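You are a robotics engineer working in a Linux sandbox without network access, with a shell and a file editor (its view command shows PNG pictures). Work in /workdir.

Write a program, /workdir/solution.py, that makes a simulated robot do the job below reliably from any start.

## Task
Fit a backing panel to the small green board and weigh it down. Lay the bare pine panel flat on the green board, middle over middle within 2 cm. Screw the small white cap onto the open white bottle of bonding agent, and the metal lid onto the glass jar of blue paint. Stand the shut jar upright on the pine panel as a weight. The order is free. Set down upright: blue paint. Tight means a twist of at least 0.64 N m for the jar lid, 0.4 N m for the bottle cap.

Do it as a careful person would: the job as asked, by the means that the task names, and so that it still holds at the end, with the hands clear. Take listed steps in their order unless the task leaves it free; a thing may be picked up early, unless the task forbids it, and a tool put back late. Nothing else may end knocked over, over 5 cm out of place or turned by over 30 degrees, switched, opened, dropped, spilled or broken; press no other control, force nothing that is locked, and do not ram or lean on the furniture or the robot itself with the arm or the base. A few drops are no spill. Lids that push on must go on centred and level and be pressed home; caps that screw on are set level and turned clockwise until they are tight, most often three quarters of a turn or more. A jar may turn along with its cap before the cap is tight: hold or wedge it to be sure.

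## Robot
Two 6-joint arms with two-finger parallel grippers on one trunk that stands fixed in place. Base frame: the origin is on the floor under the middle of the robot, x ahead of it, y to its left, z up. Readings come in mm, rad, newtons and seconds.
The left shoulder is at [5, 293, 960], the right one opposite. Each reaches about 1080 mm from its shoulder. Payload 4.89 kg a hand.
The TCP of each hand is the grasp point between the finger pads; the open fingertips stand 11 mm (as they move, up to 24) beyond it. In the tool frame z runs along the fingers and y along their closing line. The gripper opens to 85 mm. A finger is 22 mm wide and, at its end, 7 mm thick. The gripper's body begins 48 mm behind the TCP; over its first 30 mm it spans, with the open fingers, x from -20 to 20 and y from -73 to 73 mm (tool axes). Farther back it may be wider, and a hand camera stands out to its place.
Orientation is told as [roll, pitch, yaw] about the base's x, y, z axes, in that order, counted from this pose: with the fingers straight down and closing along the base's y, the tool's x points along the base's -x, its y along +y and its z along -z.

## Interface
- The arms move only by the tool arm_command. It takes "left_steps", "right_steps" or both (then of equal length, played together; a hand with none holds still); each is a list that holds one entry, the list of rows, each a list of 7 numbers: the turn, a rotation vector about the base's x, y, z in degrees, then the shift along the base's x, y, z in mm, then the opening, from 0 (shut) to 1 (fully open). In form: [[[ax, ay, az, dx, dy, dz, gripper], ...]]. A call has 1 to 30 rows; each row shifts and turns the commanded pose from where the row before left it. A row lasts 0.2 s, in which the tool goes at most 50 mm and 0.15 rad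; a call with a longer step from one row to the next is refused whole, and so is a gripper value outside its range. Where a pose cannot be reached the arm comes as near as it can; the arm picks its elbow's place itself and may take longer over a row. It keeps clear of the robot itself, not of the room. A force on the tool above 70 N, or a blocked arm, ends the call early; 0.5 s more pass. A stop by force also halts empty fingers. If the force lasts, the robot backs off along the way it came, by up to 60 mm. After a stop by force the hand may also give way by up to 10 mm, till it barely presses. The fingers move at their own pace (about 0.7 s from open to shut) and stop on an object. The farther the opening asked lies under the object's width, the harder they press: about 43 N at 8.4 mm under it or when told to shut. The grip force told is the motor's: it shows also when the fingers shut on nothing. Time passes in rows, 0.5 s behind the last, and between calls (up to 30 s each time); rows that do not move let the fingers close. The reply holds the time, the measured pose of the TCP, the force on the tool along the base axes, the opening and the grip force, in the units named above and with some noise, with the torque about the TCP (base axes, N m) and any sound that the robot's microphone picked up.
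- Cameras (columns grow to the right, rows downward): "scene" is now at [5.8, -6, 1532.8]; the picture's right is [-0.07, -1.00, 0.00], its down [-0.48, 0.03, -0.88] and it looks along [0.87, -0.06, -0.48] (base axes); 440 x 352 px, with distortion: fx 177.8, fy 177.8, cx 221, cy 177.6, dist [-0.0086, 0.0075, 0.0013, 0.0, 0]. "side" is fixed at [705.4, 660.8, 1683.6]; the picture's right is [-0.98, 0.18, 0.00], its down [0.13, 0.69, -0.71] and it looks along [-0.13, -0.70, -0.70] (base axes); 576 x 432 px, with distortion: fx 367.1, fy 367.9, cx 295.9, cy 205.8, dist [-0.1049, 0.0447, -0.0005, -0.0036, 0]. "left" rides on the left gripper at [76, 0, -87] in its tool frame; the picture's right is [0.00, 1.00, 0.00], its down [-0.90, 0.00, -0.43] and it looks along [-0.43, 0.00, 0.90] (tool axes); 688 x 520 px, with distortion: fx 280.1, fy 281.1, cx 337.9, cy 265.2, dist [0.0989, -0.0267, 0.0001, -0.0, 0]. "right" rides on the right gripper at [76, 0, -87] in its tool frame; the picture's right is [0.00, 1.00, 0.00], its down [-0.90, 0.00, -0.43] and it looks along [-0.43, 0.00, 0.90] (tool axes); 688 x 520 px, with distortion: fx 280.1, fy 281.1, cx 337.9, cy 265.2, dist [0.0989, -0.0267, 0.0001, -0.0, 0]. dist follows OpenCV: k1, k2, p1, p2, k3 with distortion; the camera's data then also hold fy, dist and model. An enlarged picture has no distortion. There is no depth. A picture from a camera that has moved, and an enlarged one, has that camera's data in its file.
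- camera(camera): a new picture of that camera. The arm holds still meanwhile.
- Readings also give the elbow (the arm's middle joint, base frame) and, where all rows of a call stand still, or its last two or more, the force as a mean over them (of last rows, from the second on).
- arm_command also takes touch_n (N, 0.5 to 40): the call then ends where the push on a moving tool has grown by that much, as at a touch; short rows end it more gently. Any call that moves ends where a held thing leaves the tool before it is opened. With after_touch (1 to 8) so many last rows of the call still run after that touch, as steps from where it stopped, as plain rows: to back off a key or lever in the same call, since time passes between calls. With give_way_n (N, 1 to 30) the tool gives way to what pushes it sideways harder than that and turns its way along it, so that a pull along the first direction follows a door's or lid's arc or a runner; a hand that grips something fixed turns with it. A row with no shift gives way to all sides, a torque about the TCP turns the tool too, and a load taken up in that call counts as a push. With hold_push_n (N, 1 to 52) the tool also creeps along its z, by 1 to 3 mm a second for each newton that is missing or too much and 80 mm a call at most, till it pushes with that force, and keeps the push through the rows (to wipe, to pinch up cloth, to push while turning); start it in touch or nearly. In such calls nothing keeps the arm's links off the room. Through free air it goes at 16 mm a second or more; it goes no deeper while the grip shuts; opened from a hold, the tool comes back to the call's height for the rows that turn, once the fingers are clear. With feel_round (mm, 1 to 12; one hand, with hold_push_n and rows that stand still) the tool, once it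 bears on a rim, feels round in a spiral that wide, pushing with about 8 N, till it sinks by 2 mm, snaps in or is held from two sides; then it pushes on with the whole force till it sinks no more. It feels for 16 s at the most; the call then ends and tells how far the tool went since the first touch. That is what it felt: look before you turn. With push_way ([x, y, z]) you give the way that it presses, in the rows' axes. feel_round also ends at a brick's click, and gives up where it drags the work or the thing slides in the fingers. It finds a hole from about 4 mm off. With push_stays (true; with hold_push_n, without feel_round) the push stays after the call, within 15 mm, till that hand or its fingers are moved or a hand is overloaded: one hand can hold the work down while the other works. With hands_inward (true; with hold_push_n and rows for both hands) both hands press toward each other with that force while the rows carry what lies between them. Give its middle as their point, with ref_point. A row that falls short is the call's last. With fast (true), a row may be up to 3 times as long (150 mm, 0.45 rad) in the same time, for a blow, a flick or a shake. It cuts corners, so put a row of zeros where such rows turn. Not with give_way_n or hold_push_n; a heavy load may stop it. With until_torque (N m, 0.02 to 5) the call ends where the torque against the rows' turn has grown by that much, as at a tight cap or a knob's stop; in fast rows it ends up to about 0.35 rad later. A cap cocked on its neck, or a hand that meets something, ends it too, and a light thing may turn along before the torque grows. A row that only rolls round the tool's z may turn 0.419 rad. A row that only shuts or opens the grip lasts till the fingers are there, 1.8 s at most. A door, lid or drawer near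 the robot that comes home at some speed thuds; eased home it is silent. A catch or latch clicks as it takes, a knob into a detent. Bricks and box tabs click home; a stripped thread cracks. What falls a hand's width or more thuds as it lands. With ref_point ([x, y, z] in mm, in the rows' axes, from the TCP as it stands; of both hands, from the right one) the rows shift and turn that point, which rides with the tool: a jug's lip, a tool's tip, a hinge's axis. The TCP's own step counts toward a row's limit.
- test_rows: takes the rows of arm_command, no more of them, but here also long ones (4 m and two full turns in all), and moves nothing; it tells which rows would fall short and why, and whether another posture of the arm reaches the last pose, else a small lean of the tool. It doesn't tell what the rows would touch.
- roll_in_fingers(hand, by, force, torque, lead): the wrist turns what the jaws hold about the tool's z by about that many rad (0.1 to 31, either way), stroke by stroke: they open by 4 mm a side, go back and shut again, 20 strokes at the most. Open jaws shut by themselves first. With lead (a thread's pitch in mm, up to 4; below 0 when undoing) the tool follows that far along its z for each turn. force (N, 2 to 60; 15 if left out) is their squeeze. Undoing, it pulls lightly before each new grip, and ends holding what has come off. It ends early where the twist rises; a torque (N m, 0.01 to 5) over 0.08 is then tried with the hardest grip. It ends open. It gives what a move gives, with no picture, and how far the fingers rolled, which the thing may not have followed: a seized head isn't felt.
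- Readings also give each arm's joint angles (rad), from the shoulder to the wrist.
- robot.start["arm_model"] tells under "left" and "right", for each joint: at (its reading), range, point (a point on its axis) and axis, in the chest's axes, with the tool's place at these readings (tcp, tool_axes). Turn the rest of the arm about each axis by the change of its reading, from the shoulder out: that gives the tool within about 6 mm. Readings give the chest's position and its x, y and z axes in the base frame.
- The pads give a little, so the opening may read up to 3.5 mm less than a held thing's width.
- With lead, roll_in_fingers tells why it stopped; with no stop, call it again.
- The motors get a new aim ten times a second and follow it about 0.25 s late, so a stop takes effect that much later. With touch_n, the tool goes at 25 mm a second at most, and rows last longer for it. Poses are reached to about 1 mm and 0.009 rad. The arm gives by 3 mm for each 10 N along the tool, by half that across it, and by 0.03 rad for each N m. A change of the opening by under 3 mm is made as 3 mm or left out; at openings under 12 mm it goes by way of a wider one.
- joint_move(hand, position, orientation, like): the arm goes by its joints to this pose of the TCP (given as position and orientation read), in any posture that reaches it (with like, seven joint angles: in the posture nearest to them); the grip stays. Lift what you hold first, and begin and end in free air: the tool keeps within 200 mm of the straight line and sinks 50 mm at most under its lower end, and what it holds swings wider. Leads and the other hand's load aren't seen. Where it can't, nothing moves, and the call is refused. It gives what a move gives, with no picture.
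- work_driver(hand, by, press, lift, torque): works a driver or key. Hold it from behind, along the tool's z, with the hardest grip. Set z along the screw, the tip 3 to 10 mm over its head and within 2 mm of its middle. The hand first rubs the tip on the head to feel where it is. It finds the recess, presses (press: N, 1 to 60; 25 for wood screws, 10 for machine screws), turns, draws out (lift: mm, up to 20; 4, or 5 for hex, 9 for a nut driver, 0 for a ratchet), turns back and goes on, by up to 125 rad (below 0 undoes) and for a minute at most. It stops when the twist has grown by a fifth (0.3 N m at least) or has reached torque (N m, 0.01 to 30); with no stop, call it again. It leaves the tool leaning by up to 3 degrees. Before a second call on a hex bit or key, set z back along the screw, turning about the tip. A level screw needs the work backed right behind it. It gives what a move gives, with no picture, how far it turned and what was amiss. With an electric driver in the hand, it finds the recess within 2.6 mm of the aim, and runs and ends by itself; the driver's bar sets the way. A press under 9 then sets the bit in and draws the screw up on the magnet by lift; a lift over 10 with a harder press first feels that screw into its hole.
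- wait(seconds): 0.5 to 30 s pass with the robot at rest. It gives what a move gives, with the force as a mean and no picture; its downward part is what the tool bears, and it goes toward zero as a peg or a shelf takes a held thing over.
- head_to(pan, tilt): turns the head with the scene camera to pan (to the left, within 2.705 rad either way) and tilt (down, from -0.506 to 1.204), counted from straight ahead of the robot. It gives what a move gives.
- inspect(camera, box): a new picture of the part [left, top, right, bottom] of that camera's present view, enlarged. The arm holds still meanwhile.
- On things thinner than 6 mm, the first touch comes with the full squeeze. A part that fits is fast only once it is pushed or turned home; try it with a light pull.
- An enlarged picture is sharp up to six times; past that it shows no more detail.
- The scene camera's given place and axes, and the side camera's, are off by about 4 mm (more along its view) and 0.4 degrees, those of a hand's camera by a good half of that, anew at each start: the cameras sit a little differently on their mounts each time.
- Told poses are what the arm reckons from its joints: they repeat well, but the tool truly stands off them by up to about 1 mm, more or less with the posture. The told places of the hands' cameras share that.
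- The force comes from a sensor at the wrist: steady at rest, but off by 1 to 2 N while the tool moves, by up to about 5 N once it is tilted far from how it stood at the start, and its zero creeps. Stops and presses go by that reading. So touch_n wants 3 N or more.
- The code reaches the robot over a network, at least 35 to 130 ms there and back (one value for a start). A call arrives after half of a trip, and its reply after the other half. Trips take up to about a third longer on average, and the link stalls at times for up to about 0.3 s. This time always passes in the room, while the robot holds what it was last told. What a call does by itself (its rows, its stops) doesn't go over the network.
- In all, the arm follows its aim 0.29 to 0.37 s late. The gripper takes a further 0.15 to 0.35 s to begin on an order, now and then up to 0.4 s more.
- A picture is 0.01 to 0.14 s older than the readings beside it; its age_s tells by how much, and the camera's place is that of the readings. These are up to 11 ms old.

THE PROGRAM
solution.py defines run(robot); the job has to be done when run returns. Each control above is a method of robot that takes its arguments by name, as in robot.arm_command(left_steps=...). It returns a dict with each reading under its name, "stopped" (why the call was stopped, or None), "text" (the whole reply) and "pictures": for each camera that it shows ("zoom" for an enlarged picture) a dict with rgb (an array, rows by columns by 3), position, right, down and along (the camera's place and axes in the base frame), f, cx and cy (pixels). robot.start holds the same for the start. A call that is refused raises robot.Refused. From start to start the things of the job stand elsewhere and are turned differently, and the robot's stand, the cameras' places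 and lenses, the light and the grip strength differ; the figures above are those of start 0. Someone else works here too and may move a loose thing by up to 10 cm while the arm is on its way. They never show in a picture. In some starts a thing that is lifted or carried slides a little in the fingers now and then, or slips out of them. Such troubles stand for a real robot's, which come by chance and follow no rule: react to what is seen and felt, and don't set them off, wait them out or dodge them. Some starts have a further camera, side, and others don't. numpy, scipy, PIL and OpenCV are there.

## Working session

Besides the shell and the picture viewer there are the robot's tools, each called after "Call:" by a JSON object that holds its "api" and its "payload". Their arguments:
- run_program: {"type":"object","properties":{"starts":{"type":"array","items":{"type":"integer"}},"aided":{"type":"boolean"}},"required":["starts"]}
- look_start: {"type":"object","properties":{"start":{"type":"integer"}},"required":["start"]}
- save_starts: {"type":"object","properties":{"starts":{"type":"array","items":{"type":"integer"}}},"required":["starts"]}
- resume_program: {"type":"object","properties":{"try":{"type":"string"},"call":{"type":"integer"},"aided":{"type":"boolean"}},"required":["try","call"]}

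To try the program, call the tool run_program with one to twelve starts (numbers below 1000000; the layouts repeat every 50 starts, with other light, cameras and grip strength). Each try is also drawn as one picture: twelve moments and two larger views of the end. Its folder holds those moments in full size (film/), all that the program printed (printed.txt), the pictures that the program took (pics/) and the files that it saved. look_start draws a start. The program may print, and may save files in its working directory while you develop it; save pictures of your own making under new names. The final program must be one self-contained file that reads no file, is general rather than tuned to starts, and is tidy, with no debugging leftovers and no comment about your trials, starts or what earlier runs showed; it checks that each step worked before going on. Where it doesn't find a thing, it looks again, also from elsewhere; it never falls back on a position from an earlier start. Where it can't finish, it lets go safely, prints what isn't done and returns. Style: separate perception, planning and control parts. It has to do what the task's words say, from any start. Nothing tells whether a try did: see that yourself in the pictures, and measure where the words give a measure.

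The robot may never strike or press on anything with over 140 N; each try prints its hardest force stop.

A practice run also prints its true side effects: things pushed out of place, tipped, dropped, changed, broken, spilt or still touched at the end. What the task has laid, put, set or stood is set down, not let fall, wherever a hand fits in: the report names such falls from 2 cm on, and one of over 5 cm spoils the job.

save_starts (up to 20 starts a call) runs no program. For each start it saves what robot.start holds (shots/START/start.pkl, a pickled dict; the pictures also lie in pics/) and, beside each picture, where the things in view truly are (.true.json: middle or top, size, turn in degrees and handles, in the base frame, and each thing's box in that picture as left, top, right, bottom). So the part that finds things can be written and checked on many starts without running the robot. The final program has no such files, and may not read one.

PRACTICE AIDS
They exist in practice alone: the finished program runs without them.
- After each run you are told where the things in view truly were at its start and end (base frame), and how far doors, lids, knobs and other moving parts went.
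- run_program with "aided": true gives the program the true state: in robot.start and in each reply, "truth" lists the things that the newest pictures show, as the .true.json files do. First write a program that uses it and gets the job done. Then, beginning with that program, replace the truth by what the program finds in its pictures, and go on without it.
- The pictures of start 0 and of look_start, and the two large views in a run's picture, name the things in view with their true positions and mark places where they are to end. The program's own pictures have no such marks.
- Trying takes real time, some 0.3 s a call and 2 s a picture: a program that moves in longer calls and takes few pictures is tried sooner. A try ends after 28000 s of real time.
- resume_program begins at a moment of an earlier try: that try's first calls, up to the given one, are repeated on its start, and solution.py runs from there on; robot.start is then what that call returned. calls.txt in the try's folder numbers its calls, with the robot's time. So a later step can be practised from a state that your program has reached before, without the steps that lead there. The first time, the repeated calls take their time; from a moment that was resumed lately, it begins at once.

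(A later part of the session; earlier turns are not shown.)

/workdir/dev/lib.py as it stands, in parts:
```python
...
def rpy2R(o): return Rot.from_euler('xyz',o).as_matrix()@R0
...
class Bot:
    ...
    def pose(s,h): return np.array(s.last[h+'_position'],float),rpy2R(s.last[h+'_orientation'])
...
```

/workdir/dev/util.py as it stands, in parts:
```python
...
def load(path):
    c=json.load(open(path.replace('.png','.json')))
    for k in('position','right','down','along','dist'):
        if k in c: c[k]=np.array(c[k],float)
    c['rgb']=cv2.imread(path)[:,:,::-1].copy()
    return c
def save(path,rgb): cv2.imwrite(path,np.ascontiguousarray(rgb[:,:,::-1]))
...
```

View /workdir/view/a.png

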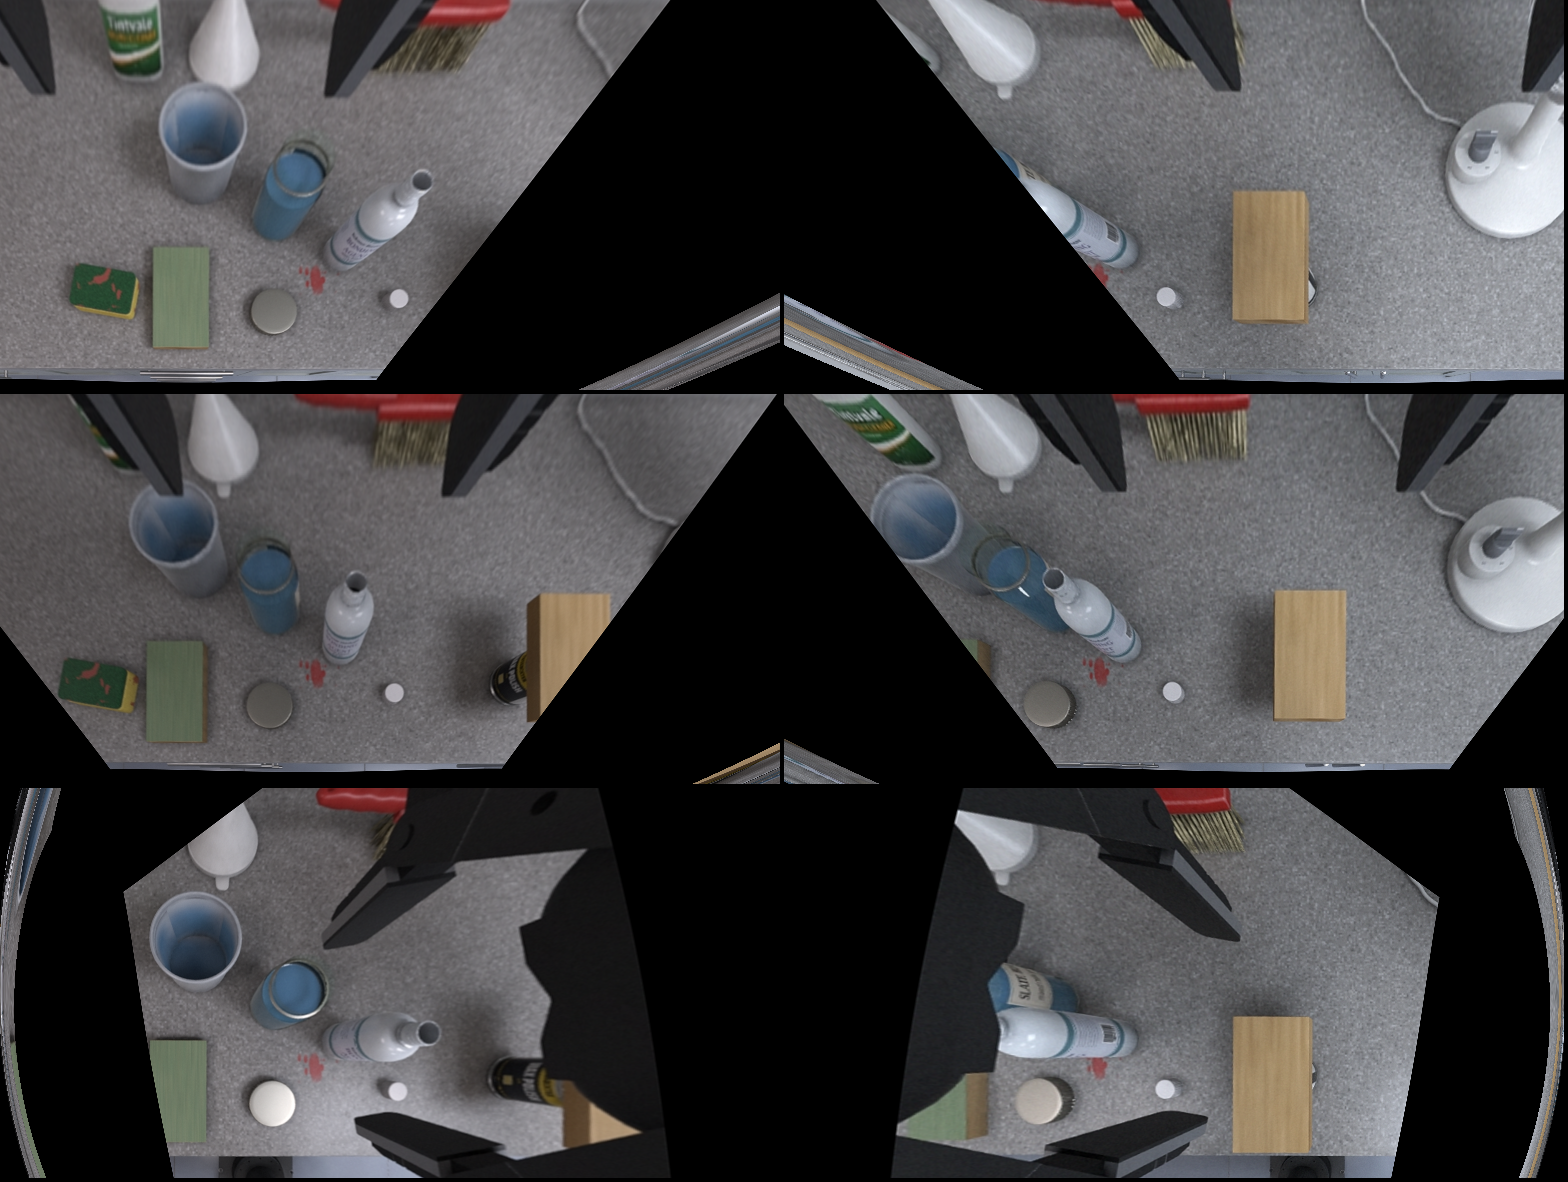

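```bash
cd /workdir; mkdir -p src; cat > src/00_head.py <<'E'
"""Lay the pine panel on the green board, shut the bottle and the paint jar, and stand the jar on the panel.

Parts: geometry and the robot's model, perception, planning, control, and the job itself.
Lengths are in mm, angles in rad, and everything is in the base frame unless it says otherwise.
"""
import heapq
import itertools
import math
from dataclasses import dataclass, replace

import cv2
import numpy as np
from scipy import ndimage, optimize
from scipy.spatial.transform import Rotation

E
cat > src/10_geometry.py <<'E'

# ======================================================================================================
# Geometry and the robot's model
# ======================================================================================================

HANDS = ("left", "right")
SIDE = {"left": 1, "right": -1}
OTHER = {"left": "right", "right": "left"}
UP = np.array([0.0, 0.0, 1.0])
FINGERS_DOWN = np.diag([-1.0, 1.0, -1.0])
OPEN = 85.0
rad = math.radians


class Trouble(Exception):
    """A step did not work; the message says what was seen or felt."""


def turn(vector):
    return Rotation.from_rotvec(vector).as_matrix()


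def turn_vector(matrix):
    return Rotation.from_matrix(matrix).as_rotvec()


def heading(angle):
    return np.array([math.cos(angle), math.sin(angle), 0.0])


def wrap(angle, period=2 * math.pi):
    return (angle + period / 2) % period - period / 2


def norm(vector):
    return float(np.linalg.norm(vector))


@dataclass(frozen=True)
class Pose:
    """A place and three axes (the matrix's columns)."""
    at: np.ndarray
    axes: np.ndarray

    def __add__(self, shift):
        return Pose(self.at + shift, self.axes)

    def to_base(self, points):
        return self.at + np.asarray(points) @ self.axes.T

    def to_local(self, points):
        return (np.asarray(points) - self.at) @ self.axes

    def spun(self, angle, about=None):
        """This pose, turned about the vertical through a point (its own place if none is given)."""
        about = self.at if about is None else about
        spin = turn(UP * angle)
        return Pose(about + spin @ (self.at - about), spin @ self.axes)

    def toward(self, other, share):
        swing = turn_vector(other.axes @ self.axes.T)
        return Pose(self.at + (other.at - self.at) * share, turn(swing * share) @ self.axes)

    def gap(self, other):
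        """Distance and angle to another pose."""
        return norm(other.at - self.at), norm(turn_vector(other.axes @ self.axes.T))


def tool_pose(at, yaw=0.0, lean=0.0):
    """Fingers tipped from straight down by lean toward the heading yaw, with the camera behind them."""
    return Pose(np.asarray(at, float), turn(UP * yaw) @ turn([0, -lean, 0]) @ FINGERS_DOWN)


def finger_reach(opening):
    """How far the fingertips stand beyond the TCP at this opening."""
    return -33.0 + math.sqrt(57.5 ** 2 - (opening / 2 - 5.6) ** 2)


def hand_boxes(opening):
    """The hand as boxes (low corner, high corner) in the tool frame: fingers first, then palm and camera."""
    half, tip = opening / 2, finger_reach(opening)
    knuckle = 64 + opening / 9
    finger = [((-11, half, tip - 6), (11, half + 8, tip)),
              ((-11, half, tip - 38), (11, half + 14, tip - 6)),
              ((-19, half, tip - 55), (19, half + 33, tip - 38)),
              ((-19, half * 0.7, -68), (19, (half + 33 + knuckle) / 2, tip - 50)),
              ((-19, 10, -95), (19, knuckle, -58))]
    mirrored = [((a[0], -b[1], a[2]), (b[0], -a[1], b[2])) for a, b in finger]
    body = [((-20, -40, -100), (20, 40, -48)), ((-59, -20, -121), (-28, 20, -84)), ((63, -14, -117), (96, 14, -83))]
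    return np.array(finger + mirrored + body, float)


def box_corners(box):
    return np.array(list(itertools.product(*box.T)))

E
cat > src/20_view.py <<'E'

# ======================================================================================================
# Perception: pictures and their geometry
# ======================================================================================================

class View:
    """One picture of a hand's camera. `mounts` holds each camera's measured error: shift, then turn."""

    def __init__(self, picture, hand, tool, opening, mounts):
        self.rgb = np.asarray(picture["rgb"], np.float32)
        self.hand, self.tool, self.opening, self.mounts = hand, tool, opening, mounts
        axes = np.column_stack([picture["right"], picture["down"], picture["along"]])
        self.told = Pose(np.asarray(picture["position"], float), axes)
        self.focal = np.array([picture["f"], picture.get("fy", picture["f"])])
        self.centre = np.array([picture["cx"], picture["cy"]])
        self.dist = np.asarray(picture.get("dist", np.zeros(5)), float)
        self.size = np.array(self.rgb.shape[1::-1])
        self.clear = self._clear_of_hand()

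    @property
    def camera(self):
        mount = self.mounts[self.hand]
        return Pose(self.told.to_base(mount[:3]), self.told.axes @ turn(mount[3:]))

    def project(self, points):
        local = self.camera.to_local(points)
        flat = np.clip(local[..., :2] / np.maximum(local[..., 2:], 1e-3), -1.4, 1.4)
        x, y = flat[..., 0], flat[..., 1]
        k1, k2, p1, p2, k3 = self.dist
        r2 = x * x + y * y
        gain = 1 + r2 * (k1 + r2 * (k2 + r2 * k3))
        bent = np.stack([x * gain + 2 * p1 * x * y + p2 * (r2 + 2 * x * x),
                         y * gain + p1 * (r2 + 2 * y * y) + 2 * p2 * x * y], -1)
        return bent * self.focal + self.centre

    def on_level(self, sights, level):
        """Where lines of sight, given in the camera's axes, meet a level plane."""
        camera = self.camera
        rays = sights @ camera.axes.T
        return camera.at + rays * ((level - camera.at[2]) / rays[:, 2:])

    def sample(self, image, pixels):
        """Values of a picture-sized array at pixels of any shape; zero outside of the picture."""
        flat = pixels.reshape(-1, 2).astype(np.float32)
        padded = np.pad(flat, ((0, -len(flat) % 1024), (0, 0))).reshape(-1, 1024, 2)
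        values = cv2.remap(image, padded, None, cv2.INTER_LINEAR)
        return values.reshape(-1, *image.shape[2:])[:len(flat)].reshape(pixels.shape[:-1] + image.shape[2:])

    def sees(self, pixels):
        return self.sample(self.clear, pixels) > 0.99

    def _clear_of_hand(self):
        clear = np.ones(self.rgb.shape[:2], np.float32)
        for box in hand_boxes(self.opening)[:11]:
            corners = box_corners(box + [[-2, -2, -2], [2, 2, 2]])
            corners[:, 2] = np.maximum(corners[:, 2], -75)
            outline = cv2.convexHull(self.project(self.tool.to_base(corners)).astype(np.int32))
            cv2.fillConvexPoly(clear, outline, 0.0)
        return clear


class Grid:
    """Square cells over the part of the counter that the arms can reach."""
    LOW, HIGH = np.array([480.0, -640.0]), np.array([1100.0, 640.0])

    def __init__(self, cell):
        self.cell = cell
        xs, ys = (np.arange(a, b, cell) for a, b in zip(self.LOW, self.HIGH))
        self.xy = np.stack(np.meshgrid(xs, ys, indexing="ij"), -1)
        self.shape = self.xy.shape[:2]

    def points(self, level):
        return np.dstack([self.xy, np.full(self.shape, level)])

    def index(self, xy):
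        cells = np.rint((np.asarray(xy)[..., :2] - self.LOW) / self.cell).astype(int)
        return tuple(np.moveaxis(np.clip(cells, 0, np.array(self.shape) - 1), -1, 0))

E
cat > src/21_calib.py <<'E'

# ======================================================================================================
# Perception: the counter's grain gives its height, the cameras' errors and the places where it is bare
# ======================================================================================================

GRAIN_GRID = Grid(1.5)


def grain(view, level):
    """The fine pattern of the picture, laid out on a level plane, and where the view shows that plane."""
    pixels = view.project(GRAIN_GRID.points(level))
    grey = view.sample(np.log(view.rgb.mean(2) + 8), pixels)
    fine = cv2.GaussianBlur(grey, (0, 0), 0.8) - cv2.GaussianBlur(grey, (0, 0), 2.5)
    seen = cv2.erode(view.sees(pixels).astype(np.uint8), np.ones((7, 7))) > 0
    return np.clip(fine, -0.04, 0.04) * seen, seen


def grain_matches(views, level, reach):
    """Lines of sight to the same patch of counter: (first view, second view, sights in each)."""
    half, search = 18, int(reach / GRAIN_GRID.cell)
    laid = [grain(view, level) for view in views]
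    rows, columns = GRAIN_GRID.shape
    matches = []
    for a, b in itertools.combinations(range(len(views)), 2):
        shared = cv2.erode((laid[a][1] & laid[b][1]).astype(np.uint8), np.ones((2 * half, 2 * half)))
        wide = np.pad(laid[b][0], search)
        pairs = []
        for i, j in itertools.product(range(half, rows - half, 30), range(half, columns - half, 30)):
            if not shared[i, j]:
                continue
            fit = cv2.matchTemplate(wide[i - half:i + half + 2 * search, j - half:j + half + 2 * search],
                                    laid[a][0][i - half:i + half, j - half:j + half], cv2.TM_CCOEFF_NORMED)
            di, dj = np.unravel_index(fit.argmax(), fit.shape)
            if fit[di, dj] > 0.45 and 0 < di < 2 * search and 0 < dj < 2 * search:
                shift = np.array([di + peak_offset(fit[di - 1:di + 2, dj]), dj + peak_offset(fit[di, dj - 1:dj + 2])])
                here = GRAIN_GRID.xy[i, j]
                pairs.append([[*here, level], [*(here + (shift - search) * GRAIN_GRID.cell), level]])
        if len(pairs) >= 4:
            pairs = np.array(pairs)
            matches.append((views[a], views[b],
                            views[a].camera.to_local(pairs[:, 0]), views[b].camera.to_local(pairs[:, 1])))
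    return matches


def peak_offset(three):
    bend = three[0] - 2 * three[1] + three[2]
    return 0.5 * (three[0] - three[2]) / bend if bend < 0 else 0.0


def grain_errors(matches, level):
    return np.concatenate([(a.on_level(sight_a, level) - b.on_level(sight_b, level))[:, :2]
                           for a, b, sight_a, sight_b in matches])

E
cat > dev/pl.py <<'E'
import sys,glob,pickle,time,types
sys.path.insert(0,'/workdir/dev')
def build(upto='99'):
    src=''.join(open(f).read() for f in sorted(glob.glob('/workdir/src/*.py')) if f.split('/')[-1][:2]<=upto)
    m=types.ModuleType('sol'); sys.modules['sol']=m
    open('/tmp/sol_build.py','w').write(src)
    exec(compile(src,'/tmp/sol_build.py','exec'),m.__dict__); return m
from util import save,hcat,vcat,rpy2R,np,cv2
np.set_printoptions(precision=2,suppress=True,linewidth=180)
def survey(S,path):
    D=pickle.load(open(path,'rb')); mounts={h:np.zeros(6) for h in S.HANDS}
    views=[S.View(L['pic'],L['hand'],S.Pose(np.array(L['pos']),rpy2R(L['ori'])),L['op'],mounts) for L in D['log']]
    return views,mounts,D['truth']
SURV=sorted(glob.glob('/workdir/runs/007_*/survey.pkl'))
E
cat > dev/c1.py <<'E'
from pl import *
S=build()
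from scipy import optimize
out={}
for f in SURV:
    views,mounts,T=survey(S,f); t=time.time()
    M=S.grain_matches(views,910,12)
    def res(p):
        mounts['left']=np.r_[p[:3],p[3:6]/500]; mounts['right']=np.r_[p[6:9],p[9:12]/500]
        return np.r_[S.grain_errors(M,910+p[12]).ravel()/.5,p[:12]/2]
    r=optimize.least_squares(res,np.zeros(13),loss='soft_l1'); res(r.x)
    e=np.linalg.norm(S.grain_errors(M,910+r.x[12]),axis=1)
    print(f[-21:-11],len(e),np.percentile(e,[50,90]),r.x,round(time.time()-t,1))
    out[f]=dict(mounts)
pickle.dump(out,open('/tmp/mounts.pkl','wb'))
v=views[2]; im=v.rgb.copy(); im=255*(im/255)**.5; im[cv2.morphologyEx(v.clear,cv2.MORPH_GRADIENT,np.ones((2,2)))>0]=(255,0,0)
for s in(1,-1):
    for a,b in(((11,42.6,11),(11,50,11)),((11,42.6,11),(-11,42.6,11)),((-11,42.6,11),(-11,42.6,-26)),((11,50,11),(11,50,-26))):
        P=np.linspace(a,b,8)*[1,s,1]
        for u in v.project(v.tool.to_base(P)): im[int(round(u[1])),int(round(u[0]))]=(0,255,0)
save('view/a.png',cv2.resize(im[280:,:].astype(np.uint8),None,fx=2.4,fy=2.4,interpolation=cv2.INTER_NEAREST))
E
python3 dev/c1.py
```

```text
007_start0 688 [1. 2.] [ 0.73  3.15  2.88 -0.59 -0.28  2.03  1.14  1.27 -3.68  1.09  0.33 -1.38  4.35] 0.6
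07_start51 671 [0.49 1.08] [ 0.86 -0.18 -5.22 -0.25 -0.29 -0.38 -0.37  0.63  2.23  0.79  0.85  0.21  1.56] 0.6
07_start52 741 [0.39 1.04] [ 1.26 -0.3  -2.78 -2.81 -0.73 -0.1   0.94  1.56 -0.36 -2.4  -0.57 -2.32  1.77] 0.6
07_start54 807 [0.38 0.72] [ 0.1  -1.45  3.65  2.86  2.21 -1.23 -0.46 -4.94  2.06 -0.64 -0.41  2.83 -2.78] 0.6
07_start55 759 [0.37 0.88] [ 0.88  2.36 -4.77  1.61  0.35 -0.09  0.51  1.66 -1.05 -0.04  0.5   1.21  2.62] 0.5
07_start57 684 [0.58 1.13] [-0.39  2.2  -0.04 -0.33  1.79 -0.78  1.91  0.38 -0.98  1.34 -0.15 -2.62 -0.96] 0.6
07_start61 845 [0.37 0.8 ] [ 1.14  1.64 -6.1  -0.54 -0.65  1.39  0.52  1.35 -4.09 -1.51  1.13 -0.26  1.82] 0.6
07_start62 774 [0.45 1.12] [ 0.22 -1.83  4.09 -0.74 -0.12  1.57 -2.22 -2.6   6.5  -2.32 -0.15  0.29 -2.02] 0.6
07_start63 768 [0.32 0.81] [ 0.46  0.75 -0.36 -1.61  0.15  0.57 -1.96 -2.21  0.44  0.63  0.17 -1.11 -2.18] 0.6
07_start64 688 [0.44 0.9 ] [ 1.68  1.43 -2.7  -2.93 -0.57 -1.77  1.64  1.41  0.77  0.16  1.06 -0.78  2.98] 0.6
07_start67 777 [0.34 0.85] [-0.06  2.24 -5.6  -1.69 -1.03  0.09  1.16  1.02  0.17 -1.32 -1.1   0.1   4.69] 0.6
07_start68 808 [0.25 0.72] [ 1.53  2.52 -2.66  0.13 -1.82  3.22  3.62  0.03  1.78  0.04  1.37 -2.62  1.73] 0.6
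```

View /workdir/view/a.png

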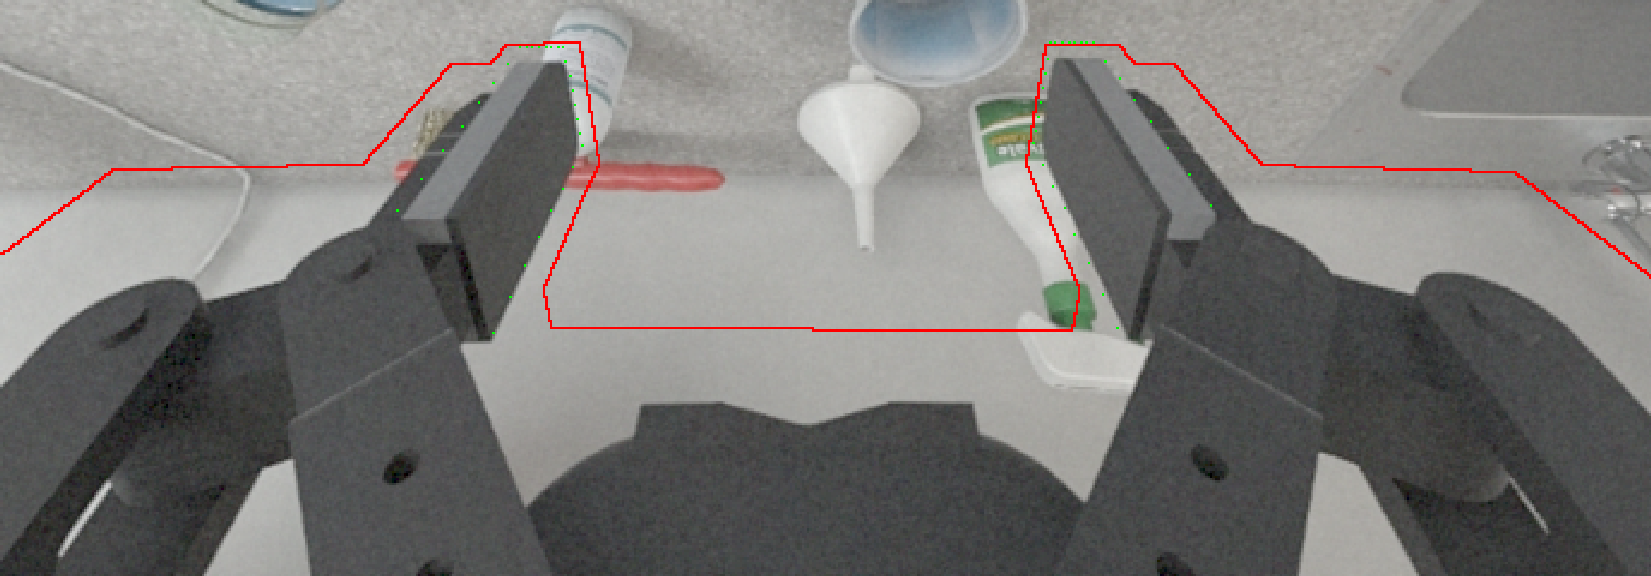

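```bash
cd /workdir; ls; ls dev src runs; wc -l src/* dev/*.py
```

```text
dev
pics
runs
shots
solution.py
src
start0
view
dev:
c1.py
e1.py
e2.py
e3.py
e4.py
e5.py
e6.py
k2.py
lib.py
m1.py
m2.py
mk.sh
mont.py
pl.py
summ.py
t_kin.py
util.py

runs:
002_start0
003_start0
004_start0
005_start3
006_start3
007_start0
007_start51
007_start52
007_start54
007_start55
007_start57
007_start61
007_start62
007_start63
007_start64
007_start67
007_start68

src:
00_head.py
10_geometry.py
20_view.py
21_calib.py
   15 src/00_head.py
   95 src/10_geometry.py
   78 src/20_view.py
   53 src/21_calib.py
   21 dev/c1.py
   34 dev/e1.py
   29 dev/e2.py
   16 dev/e3.py
   50 dev/e4.py
   51 dev/e5.py
    9 dev/e6.py
   22 dev/k2.py
  134 dev/lib.py
    7 dev/m1.py
    8 dev/m2.py
   12 dev/mont.py
   14 dev/pl.py
    8 dev/summ.py
   19 dev/t_kin.py
   29 dev/util.py
  704 total
```

```bash
cd /workdir; cat src/*.py; cat dev/pl.py dev/c1.py
```

```text
"""Lay the pine panel on the green board, shut the bottle and the paint jar, and stand the jar on the panel.

Parts: geometry and the robot's model, perception, planning, control, and the job itself.
Lengths are in mm, angles in rad, and everything is in the base frame unless it says otherwise.
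"""
import heapq
import itertools
import math
from dataclasses import dataclass, replace

import cv2
import numpy as np
from scipy import ndimage, optimize
from scipy.spatial.transform import Rotation


# ======================================================================================================
# Geometry and the robot's model
# ======================================================================================================

HANDS = ("left", "right")
SIDE = {"left": 1, "right": -1}
OTHER = {"left": "right", "right": "left"}
UP = np.array([0.0, 0.0, 1.0])
FINGERS_DOWN = np.diag([-1.0, 1.0, -1.0])
OPEN = 85.0
rad = math.radians


class Trouble(Exception):
    """A step did not work; the message says what was seen or felt."""


def turn(vector):
    return Rotation.from_rotvec(vector).as_matrix()


def turn_vector(matrix):
    return Rotation.from_matrix(matrix).as_rotvec()


def heading(angle):
    return np.array([math.cos(angle), math.sin(angle), 0.0])


def wrap(angle, period=2 * math.pi):
    return (angle + period / 2) % period - period / 2


def norm(vector):
    return float(np.linalg.norm(vector))


@dataclass(frozen=True)
class Pose:
    """A place and three axes (the matrix's columns)."""
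    at: np.ndarray
    axes: np.ndarray

    def __add__(self, shift):
        return Pose(self.at + shift, self.axes)

    def to_base(self, points):
        return self.at + np.asarray(points) @ self.axes.T

    def to_local(self, points):
        return (np.asarray(points) - self.at) @ self.axes

    def spun(self, angle, about=None):
        """This pose, turned about the vertical through a point (its own place if none is given)."""
        about = self.at if about is None else about
        spin = turn(UP * angle)
        return Pose(about + spin @ (self.at - about), spin @ self.axes)

    def toward(self, other, share):
        swing = turn_vector(other.axes @ self.axes.T)
        return Pose(self.at + (other.at - self.at) * share, turn(swing * share) @ self.axes)

    def gap(self, other):
        """Distance and angle to another pose."""
        return norm(other.at - self.at), norm(turn_vector(other.axes @ self.axes.T))


def tool_pose(at, yaw=0.0, lean=0.0):
    """Fingers tipped from straight down by lean toward the heading yaw, with the camera behind them."""
    return Pose(np.asarray(at, float), turn(UP * yaw) @ turn([0, -lean, 0]) @ FINGERS_DOWN)


def finger_reach(opening):
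    """How far the fingertips stand beyond the TCP at this opening."""
    return -33.0 + math.sqrt(57.5 ** 2 - (opening / 2 - 5.6) ** 2)


def hand_boxes(opening):
    """The hand as boxes (low corner, high corner) in the tool frame: fingers first, then palm and camera."""
    half, tip = opening / 2, finger_reach(opening)
    knuckle = 64 + opening / 9
    finger = [((-11, half, tip - 6), (11, half + 8, tip)),
              ((-11, half, tip - 38), (11, half + 14, tip - 6)),
              ((-19, half, tip - 55), (19, half + 33, tip - 38)),
              ((-19, half * 0.7, -68), (19, (half + 33 + knuckle) / 2, tip - 50)),
              ((-19, 10, -95), (19, knuckle, -58))]
    mirrored = [((a[0], -b[1], a[2]), (b[0], -a[1], b[2])) for a, b in finger]
    body = [((-20, -40, -100), (20, 40, -48)), ((-59, -20, -121), (-28, 20, -84)), ((63, -14, -117), (96, 14, -83))]
    return np.array(finger + mirrored + body, float)


def box_corners(box):
    return np.array(list(itertools.product(*box.T)))


# ======================================================================================================
# Perception: pictures and their geometry
# ======================================================================================================

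class View:
    """One picture of a hand's camera. `mounts` holds each camera's measured error: shift, then turn."""

    def __init__(self, picture, hand, tool, opening, mounts):
        self.rgb = np.asarray(picture["rgb"], np.float32)
        self.hand, self.tool, self.opening, self.mounts = hand, tool, opening, mounts
        axes = np.column_stack([picture["right"], picture["down"], picture["along"]])
        self.told = Pose(np.asarray(picture["position"], float), axes)
        self.focal = np.array([picture["f"], picture.get("fy", picture["f"])])
        self.centre = np.array([picture["cx"], picture["cy"]])
        self.dist = np.asarray(picture.get("dist", np.zeros(5)), float)
        self.size = np.array(self.rgb.shape[1::-1])
        self.clear = self._clear_of_hand()

    @property
    def camera(self):
        mount = self.mounts[self.hand]
        return Pose(self.told.to_base(mount[:3]), self.told.axes @ turn(mount[3:]))

    def project(self, points):
        local = self.camera.to_local(points)
        flat = np.clip(local[..., :2] / np.maximum(local[..., 2:], 1e-3), -1.4, 1.4)
        x, y = flat[..., 0], flat[..., 1]
        k1, k2, p1, p2, k3 = self.dist
        r2 = x * x + y * y
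        gain = 1 + r2 * (k1 + r2 * (k2 + r2 * k3))
        bent = np.stack([x * gain + 2 * p1 * x * y + p2 * (r2 + 2 * x * x),
                         y * gain + p1 * (r2 + 2 * y * y) + 2 * p2 * x * y], -1)
        return bent * self.focal + self.centre

    def on_level(self, sights, level):
        """Where lines of sight, given in the camera's axes, meet a level plane."""
        camera = self.camera
        rays = sights @ camera.axes.T
        return camera.at + rays * ((level - camera.at[2]) / rays[:, 2:])

    def sample(self, image, pixels):
        """Values of a picture-sized array at pixels of any shape; zero outside of the picture."""
        flat = pixels.reshape(-1, 2).astype(np.float32)
        padded = np.pad(flat, ((0, -len(flat) % 1024), (0, 0))).reshape(-1, 1024, 2)
        values = cv2.remap(image, padded, None, cv2.INTER_LINEAR)
        return values.reshape(-1, *image.shape[2:])[:len(flat)].reshape(pixels.shape[:-1] + image.shape[2:])

    def sees(self, pixels):
        return self.sample(self.clear, pixels) > 0.99

    def _clear_of_hand(self):
        clear = np.ones(self.rgb.shape[:2], np.float32)
        for box in hand_boxes(self.opening)[:11]:
            corners = box_corners(box + [[-2, -2, -2], [2, 2, 2]])
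            corners[:, 2] = np.maximum(corners[:, 2], -75)
            outline = cv2.convexHull(self.project(self.tool.to_base(corners)).astype(np.int32))
            cv2.fillConvexPoly(clear, outline, 0.0)
        return clear


class Grid:
    """Square cells over the part of the counter that the arms can reach."""
    LOW, HIGH = np.array([480.0, -640.0]), np.array([1100.0, 640.0])

    def __init__(self, cell):
        self.cell = cell
        xs, ys = (np.arange(a, b, cell) for a, b in zip(self.LOW, self.HIGH))
        self.xy = np.stack(np.meshgrid(xs, ys, indexing="ij"), -1)
        self.shape = self.xy.shape[:2]

    def points(self, level):
        return np.dstack([self.xy, np.full(self.shape, level)])

    def index(self, xy):
        cells = np.rint((np.asarray(xy)[..., :2] - self.LOW) / self.cell).astype(int)
        return tuple(np.moveaxis(np.clip(cells, 0, np.array(self.shape) - 1), -1, 0))


# ======================================================================================================
# Perception: the counter's grain gives its height, the cameras' errors and the places where it is bare
# ======================================================================================================

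GRAIN_GRID = Grid(1.5)


def grain(view, level):
    """The fine pattern of the picture, laid out on a level plane, and where the view shows that plane."""
    pixels = view.project(GRAIN_GRID.points(level))
    grey = view.sample(np.log(view.rgb.mean(2) + 8), pixels)
    fine = cv2.GaussianBlur(grey, (0, 0), 0.8) - cv2.GaussianBlur(grey, (0, 0), 2.5)
    seen = cv2.erode(view.sees(pixels).astype(np.uint8), np.ones((7, 7))) > 0
    return np.clip(fine, -0.04, 0.04) * seen, seen


def grain_matches(views, level, reach):
    """Lines of sight to the same patch of counter: (first view, second view, sights in each)."""
    half, search = 18, int(reach / GRAIN_GRID.cell)
    laid = [grain(view, level) for view in views]
    rows, columns = GRAIN_GRID.shape
    matches = []
    for a, b in itertools.combinations(range(len(views)), 2):
        shared = cv2.erode((laid[a][1] & laid[b][1]).astype(np.uint8), np.ones((2 * half, 2 * half)))
        wide = np.pad(laid[b][0], search)
        pairs = []
        for i, j in itertools.product(range(half, rows - half, 30), range(half, columns - half, 30)):
            if not shared[i, j]:
                continue
            fit = cv2.matchTemplate(wide[i - half:i + half + 2 * search, j - half:j + half + 2 * search],
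                                    laid[a][0][i - half:i + half, j - half:j + half], cv2.TM_CCOEFF_NORMED)
            di, dj = np.unravel_index(fit.argmax(), fit.shape)
            if fit[di, dj] > 0.45 and 0 < di < 2 * search and 0 < dj < 2 * search:
                shift = np.array([di + peak_offset(fit[di - 1:di + 2, dj]), dj + peak_offset(fit[di, dj - 1:dj + 2])])
                here = GRAIN_GRID.xy[i, j]
                pairs.append([[*here, level], [*(here + (shift - search) * GRAIN_GRID.cell), level]])
        if len(pairs) >= 4:
            pairs = np.array(pairs)
            matches.append((views[a], views[b],
                            views[a].camera.to_local(pairs[:, 0]), views[b].camera.to_local(pairs[:, 1])))
    return matches


def peak_offset(three):
    bend = three[0] - 2 * three[1] + three[2]
    return 0.5 * (three[0] - three[2]) / bend if bend < 0 else 0.0


def grain_errors(matches, level):
    return np.concatenate([(a.on_level(sight_a, level) - b.on_level(sight_b, level))[:, :2]
                           for a, b, sight_a, sight_b in matches])

import sys,glob,pickle,time,types
sys.path.insert(0,'/workdir/dev')
def build(upto='99'):
    src=''.join(open(f).read() for f in sorted(glob.glob('/workdir/src/*.py')) if f.split('/')[-1][:2]<=upto)
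    m=types.ModuleType('sol'); sys.modules['sol']=m
    open('/tmp/sol_build.py','w').write(src)
    exec(compile(src,'/tmp/sol_build.py','exec'),m.__dict__); return m
from util import save,hcat,vcat,rpy2R,np,cv2
np.set_printoptions(precision=2,suppress=True,linewidth=180)
def survey(S,path):
    D=pickle.load(open(path,'rb')); mounts={h:np.zeros(6) for h in S.HANDS}
    views=[S.View(L['pic'],L['hand'],S.Pose(np.array(L['pos']),rpy2R(L['ori'])),L['op'],mounts) for L in D['log']]
    return views,mounts,D['truth']
SURV=sorted(glob.glob('/workdir/runs/007_*/survey.pkl'))
from pl import *
S=build()
from scipy import optimize
out={}
for f in SURV:
    views,mounts,T=survey(S,f); t=time.time()
    M=S.grain_matches(views,910,12)
    def res(p):
        mounts['left']=np.r_[p[:3],p[3:6]/500]; mounts['right']=np.r_[p[6:9],p[9:12]/500]
        return np.r_[S.grain_errors(M,910+p[12]).ravel()/.5,p[:12]/2]
    r=optimize.least_squares(res,np.zeros(13),loss='soft_l1'); res(r.x)
    e=np.linalg.norm(S.grain_errors(M,910+r.x[12]),axis=1)
    print(f[-21:-11],len(e),np.percentile(e,[50,90]),r.x,round(time.time()-t,1))
    out[f]=dict(mounts)
pickle.dump(out,open('/tmp/mounts.pkl','wb'))
v=views[2]; im=v.rgb.copy(); im=255*(im/255)**.5; im[cv2.morphologyEx(v.clear,cv2.MORPH_GRADIENT,np.ones((2,2)))>0]=(255,0,0)
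for s in(1,-1):
    for a,b in(((11,42.6,11),(11,50,11)),((11,42.6,11),(-11,42.6,11)),((-11,42.6,11),(-11,42.6,-26)),((11,50,11),(11,50,-26))):
        P=np.linspace(a,b,8)*[1,s,1]
        for u in v.project(v.tool.to_base(P)): im[int(round(u[1])),int(round(u[0]))]=(0,255,0)
save('view/a.png',cv2.resize(im[280:,:].astype(np.uint8),None,fx=2.4,fy=2.4,interpolation=cv2.INTER_NEAREST))
```

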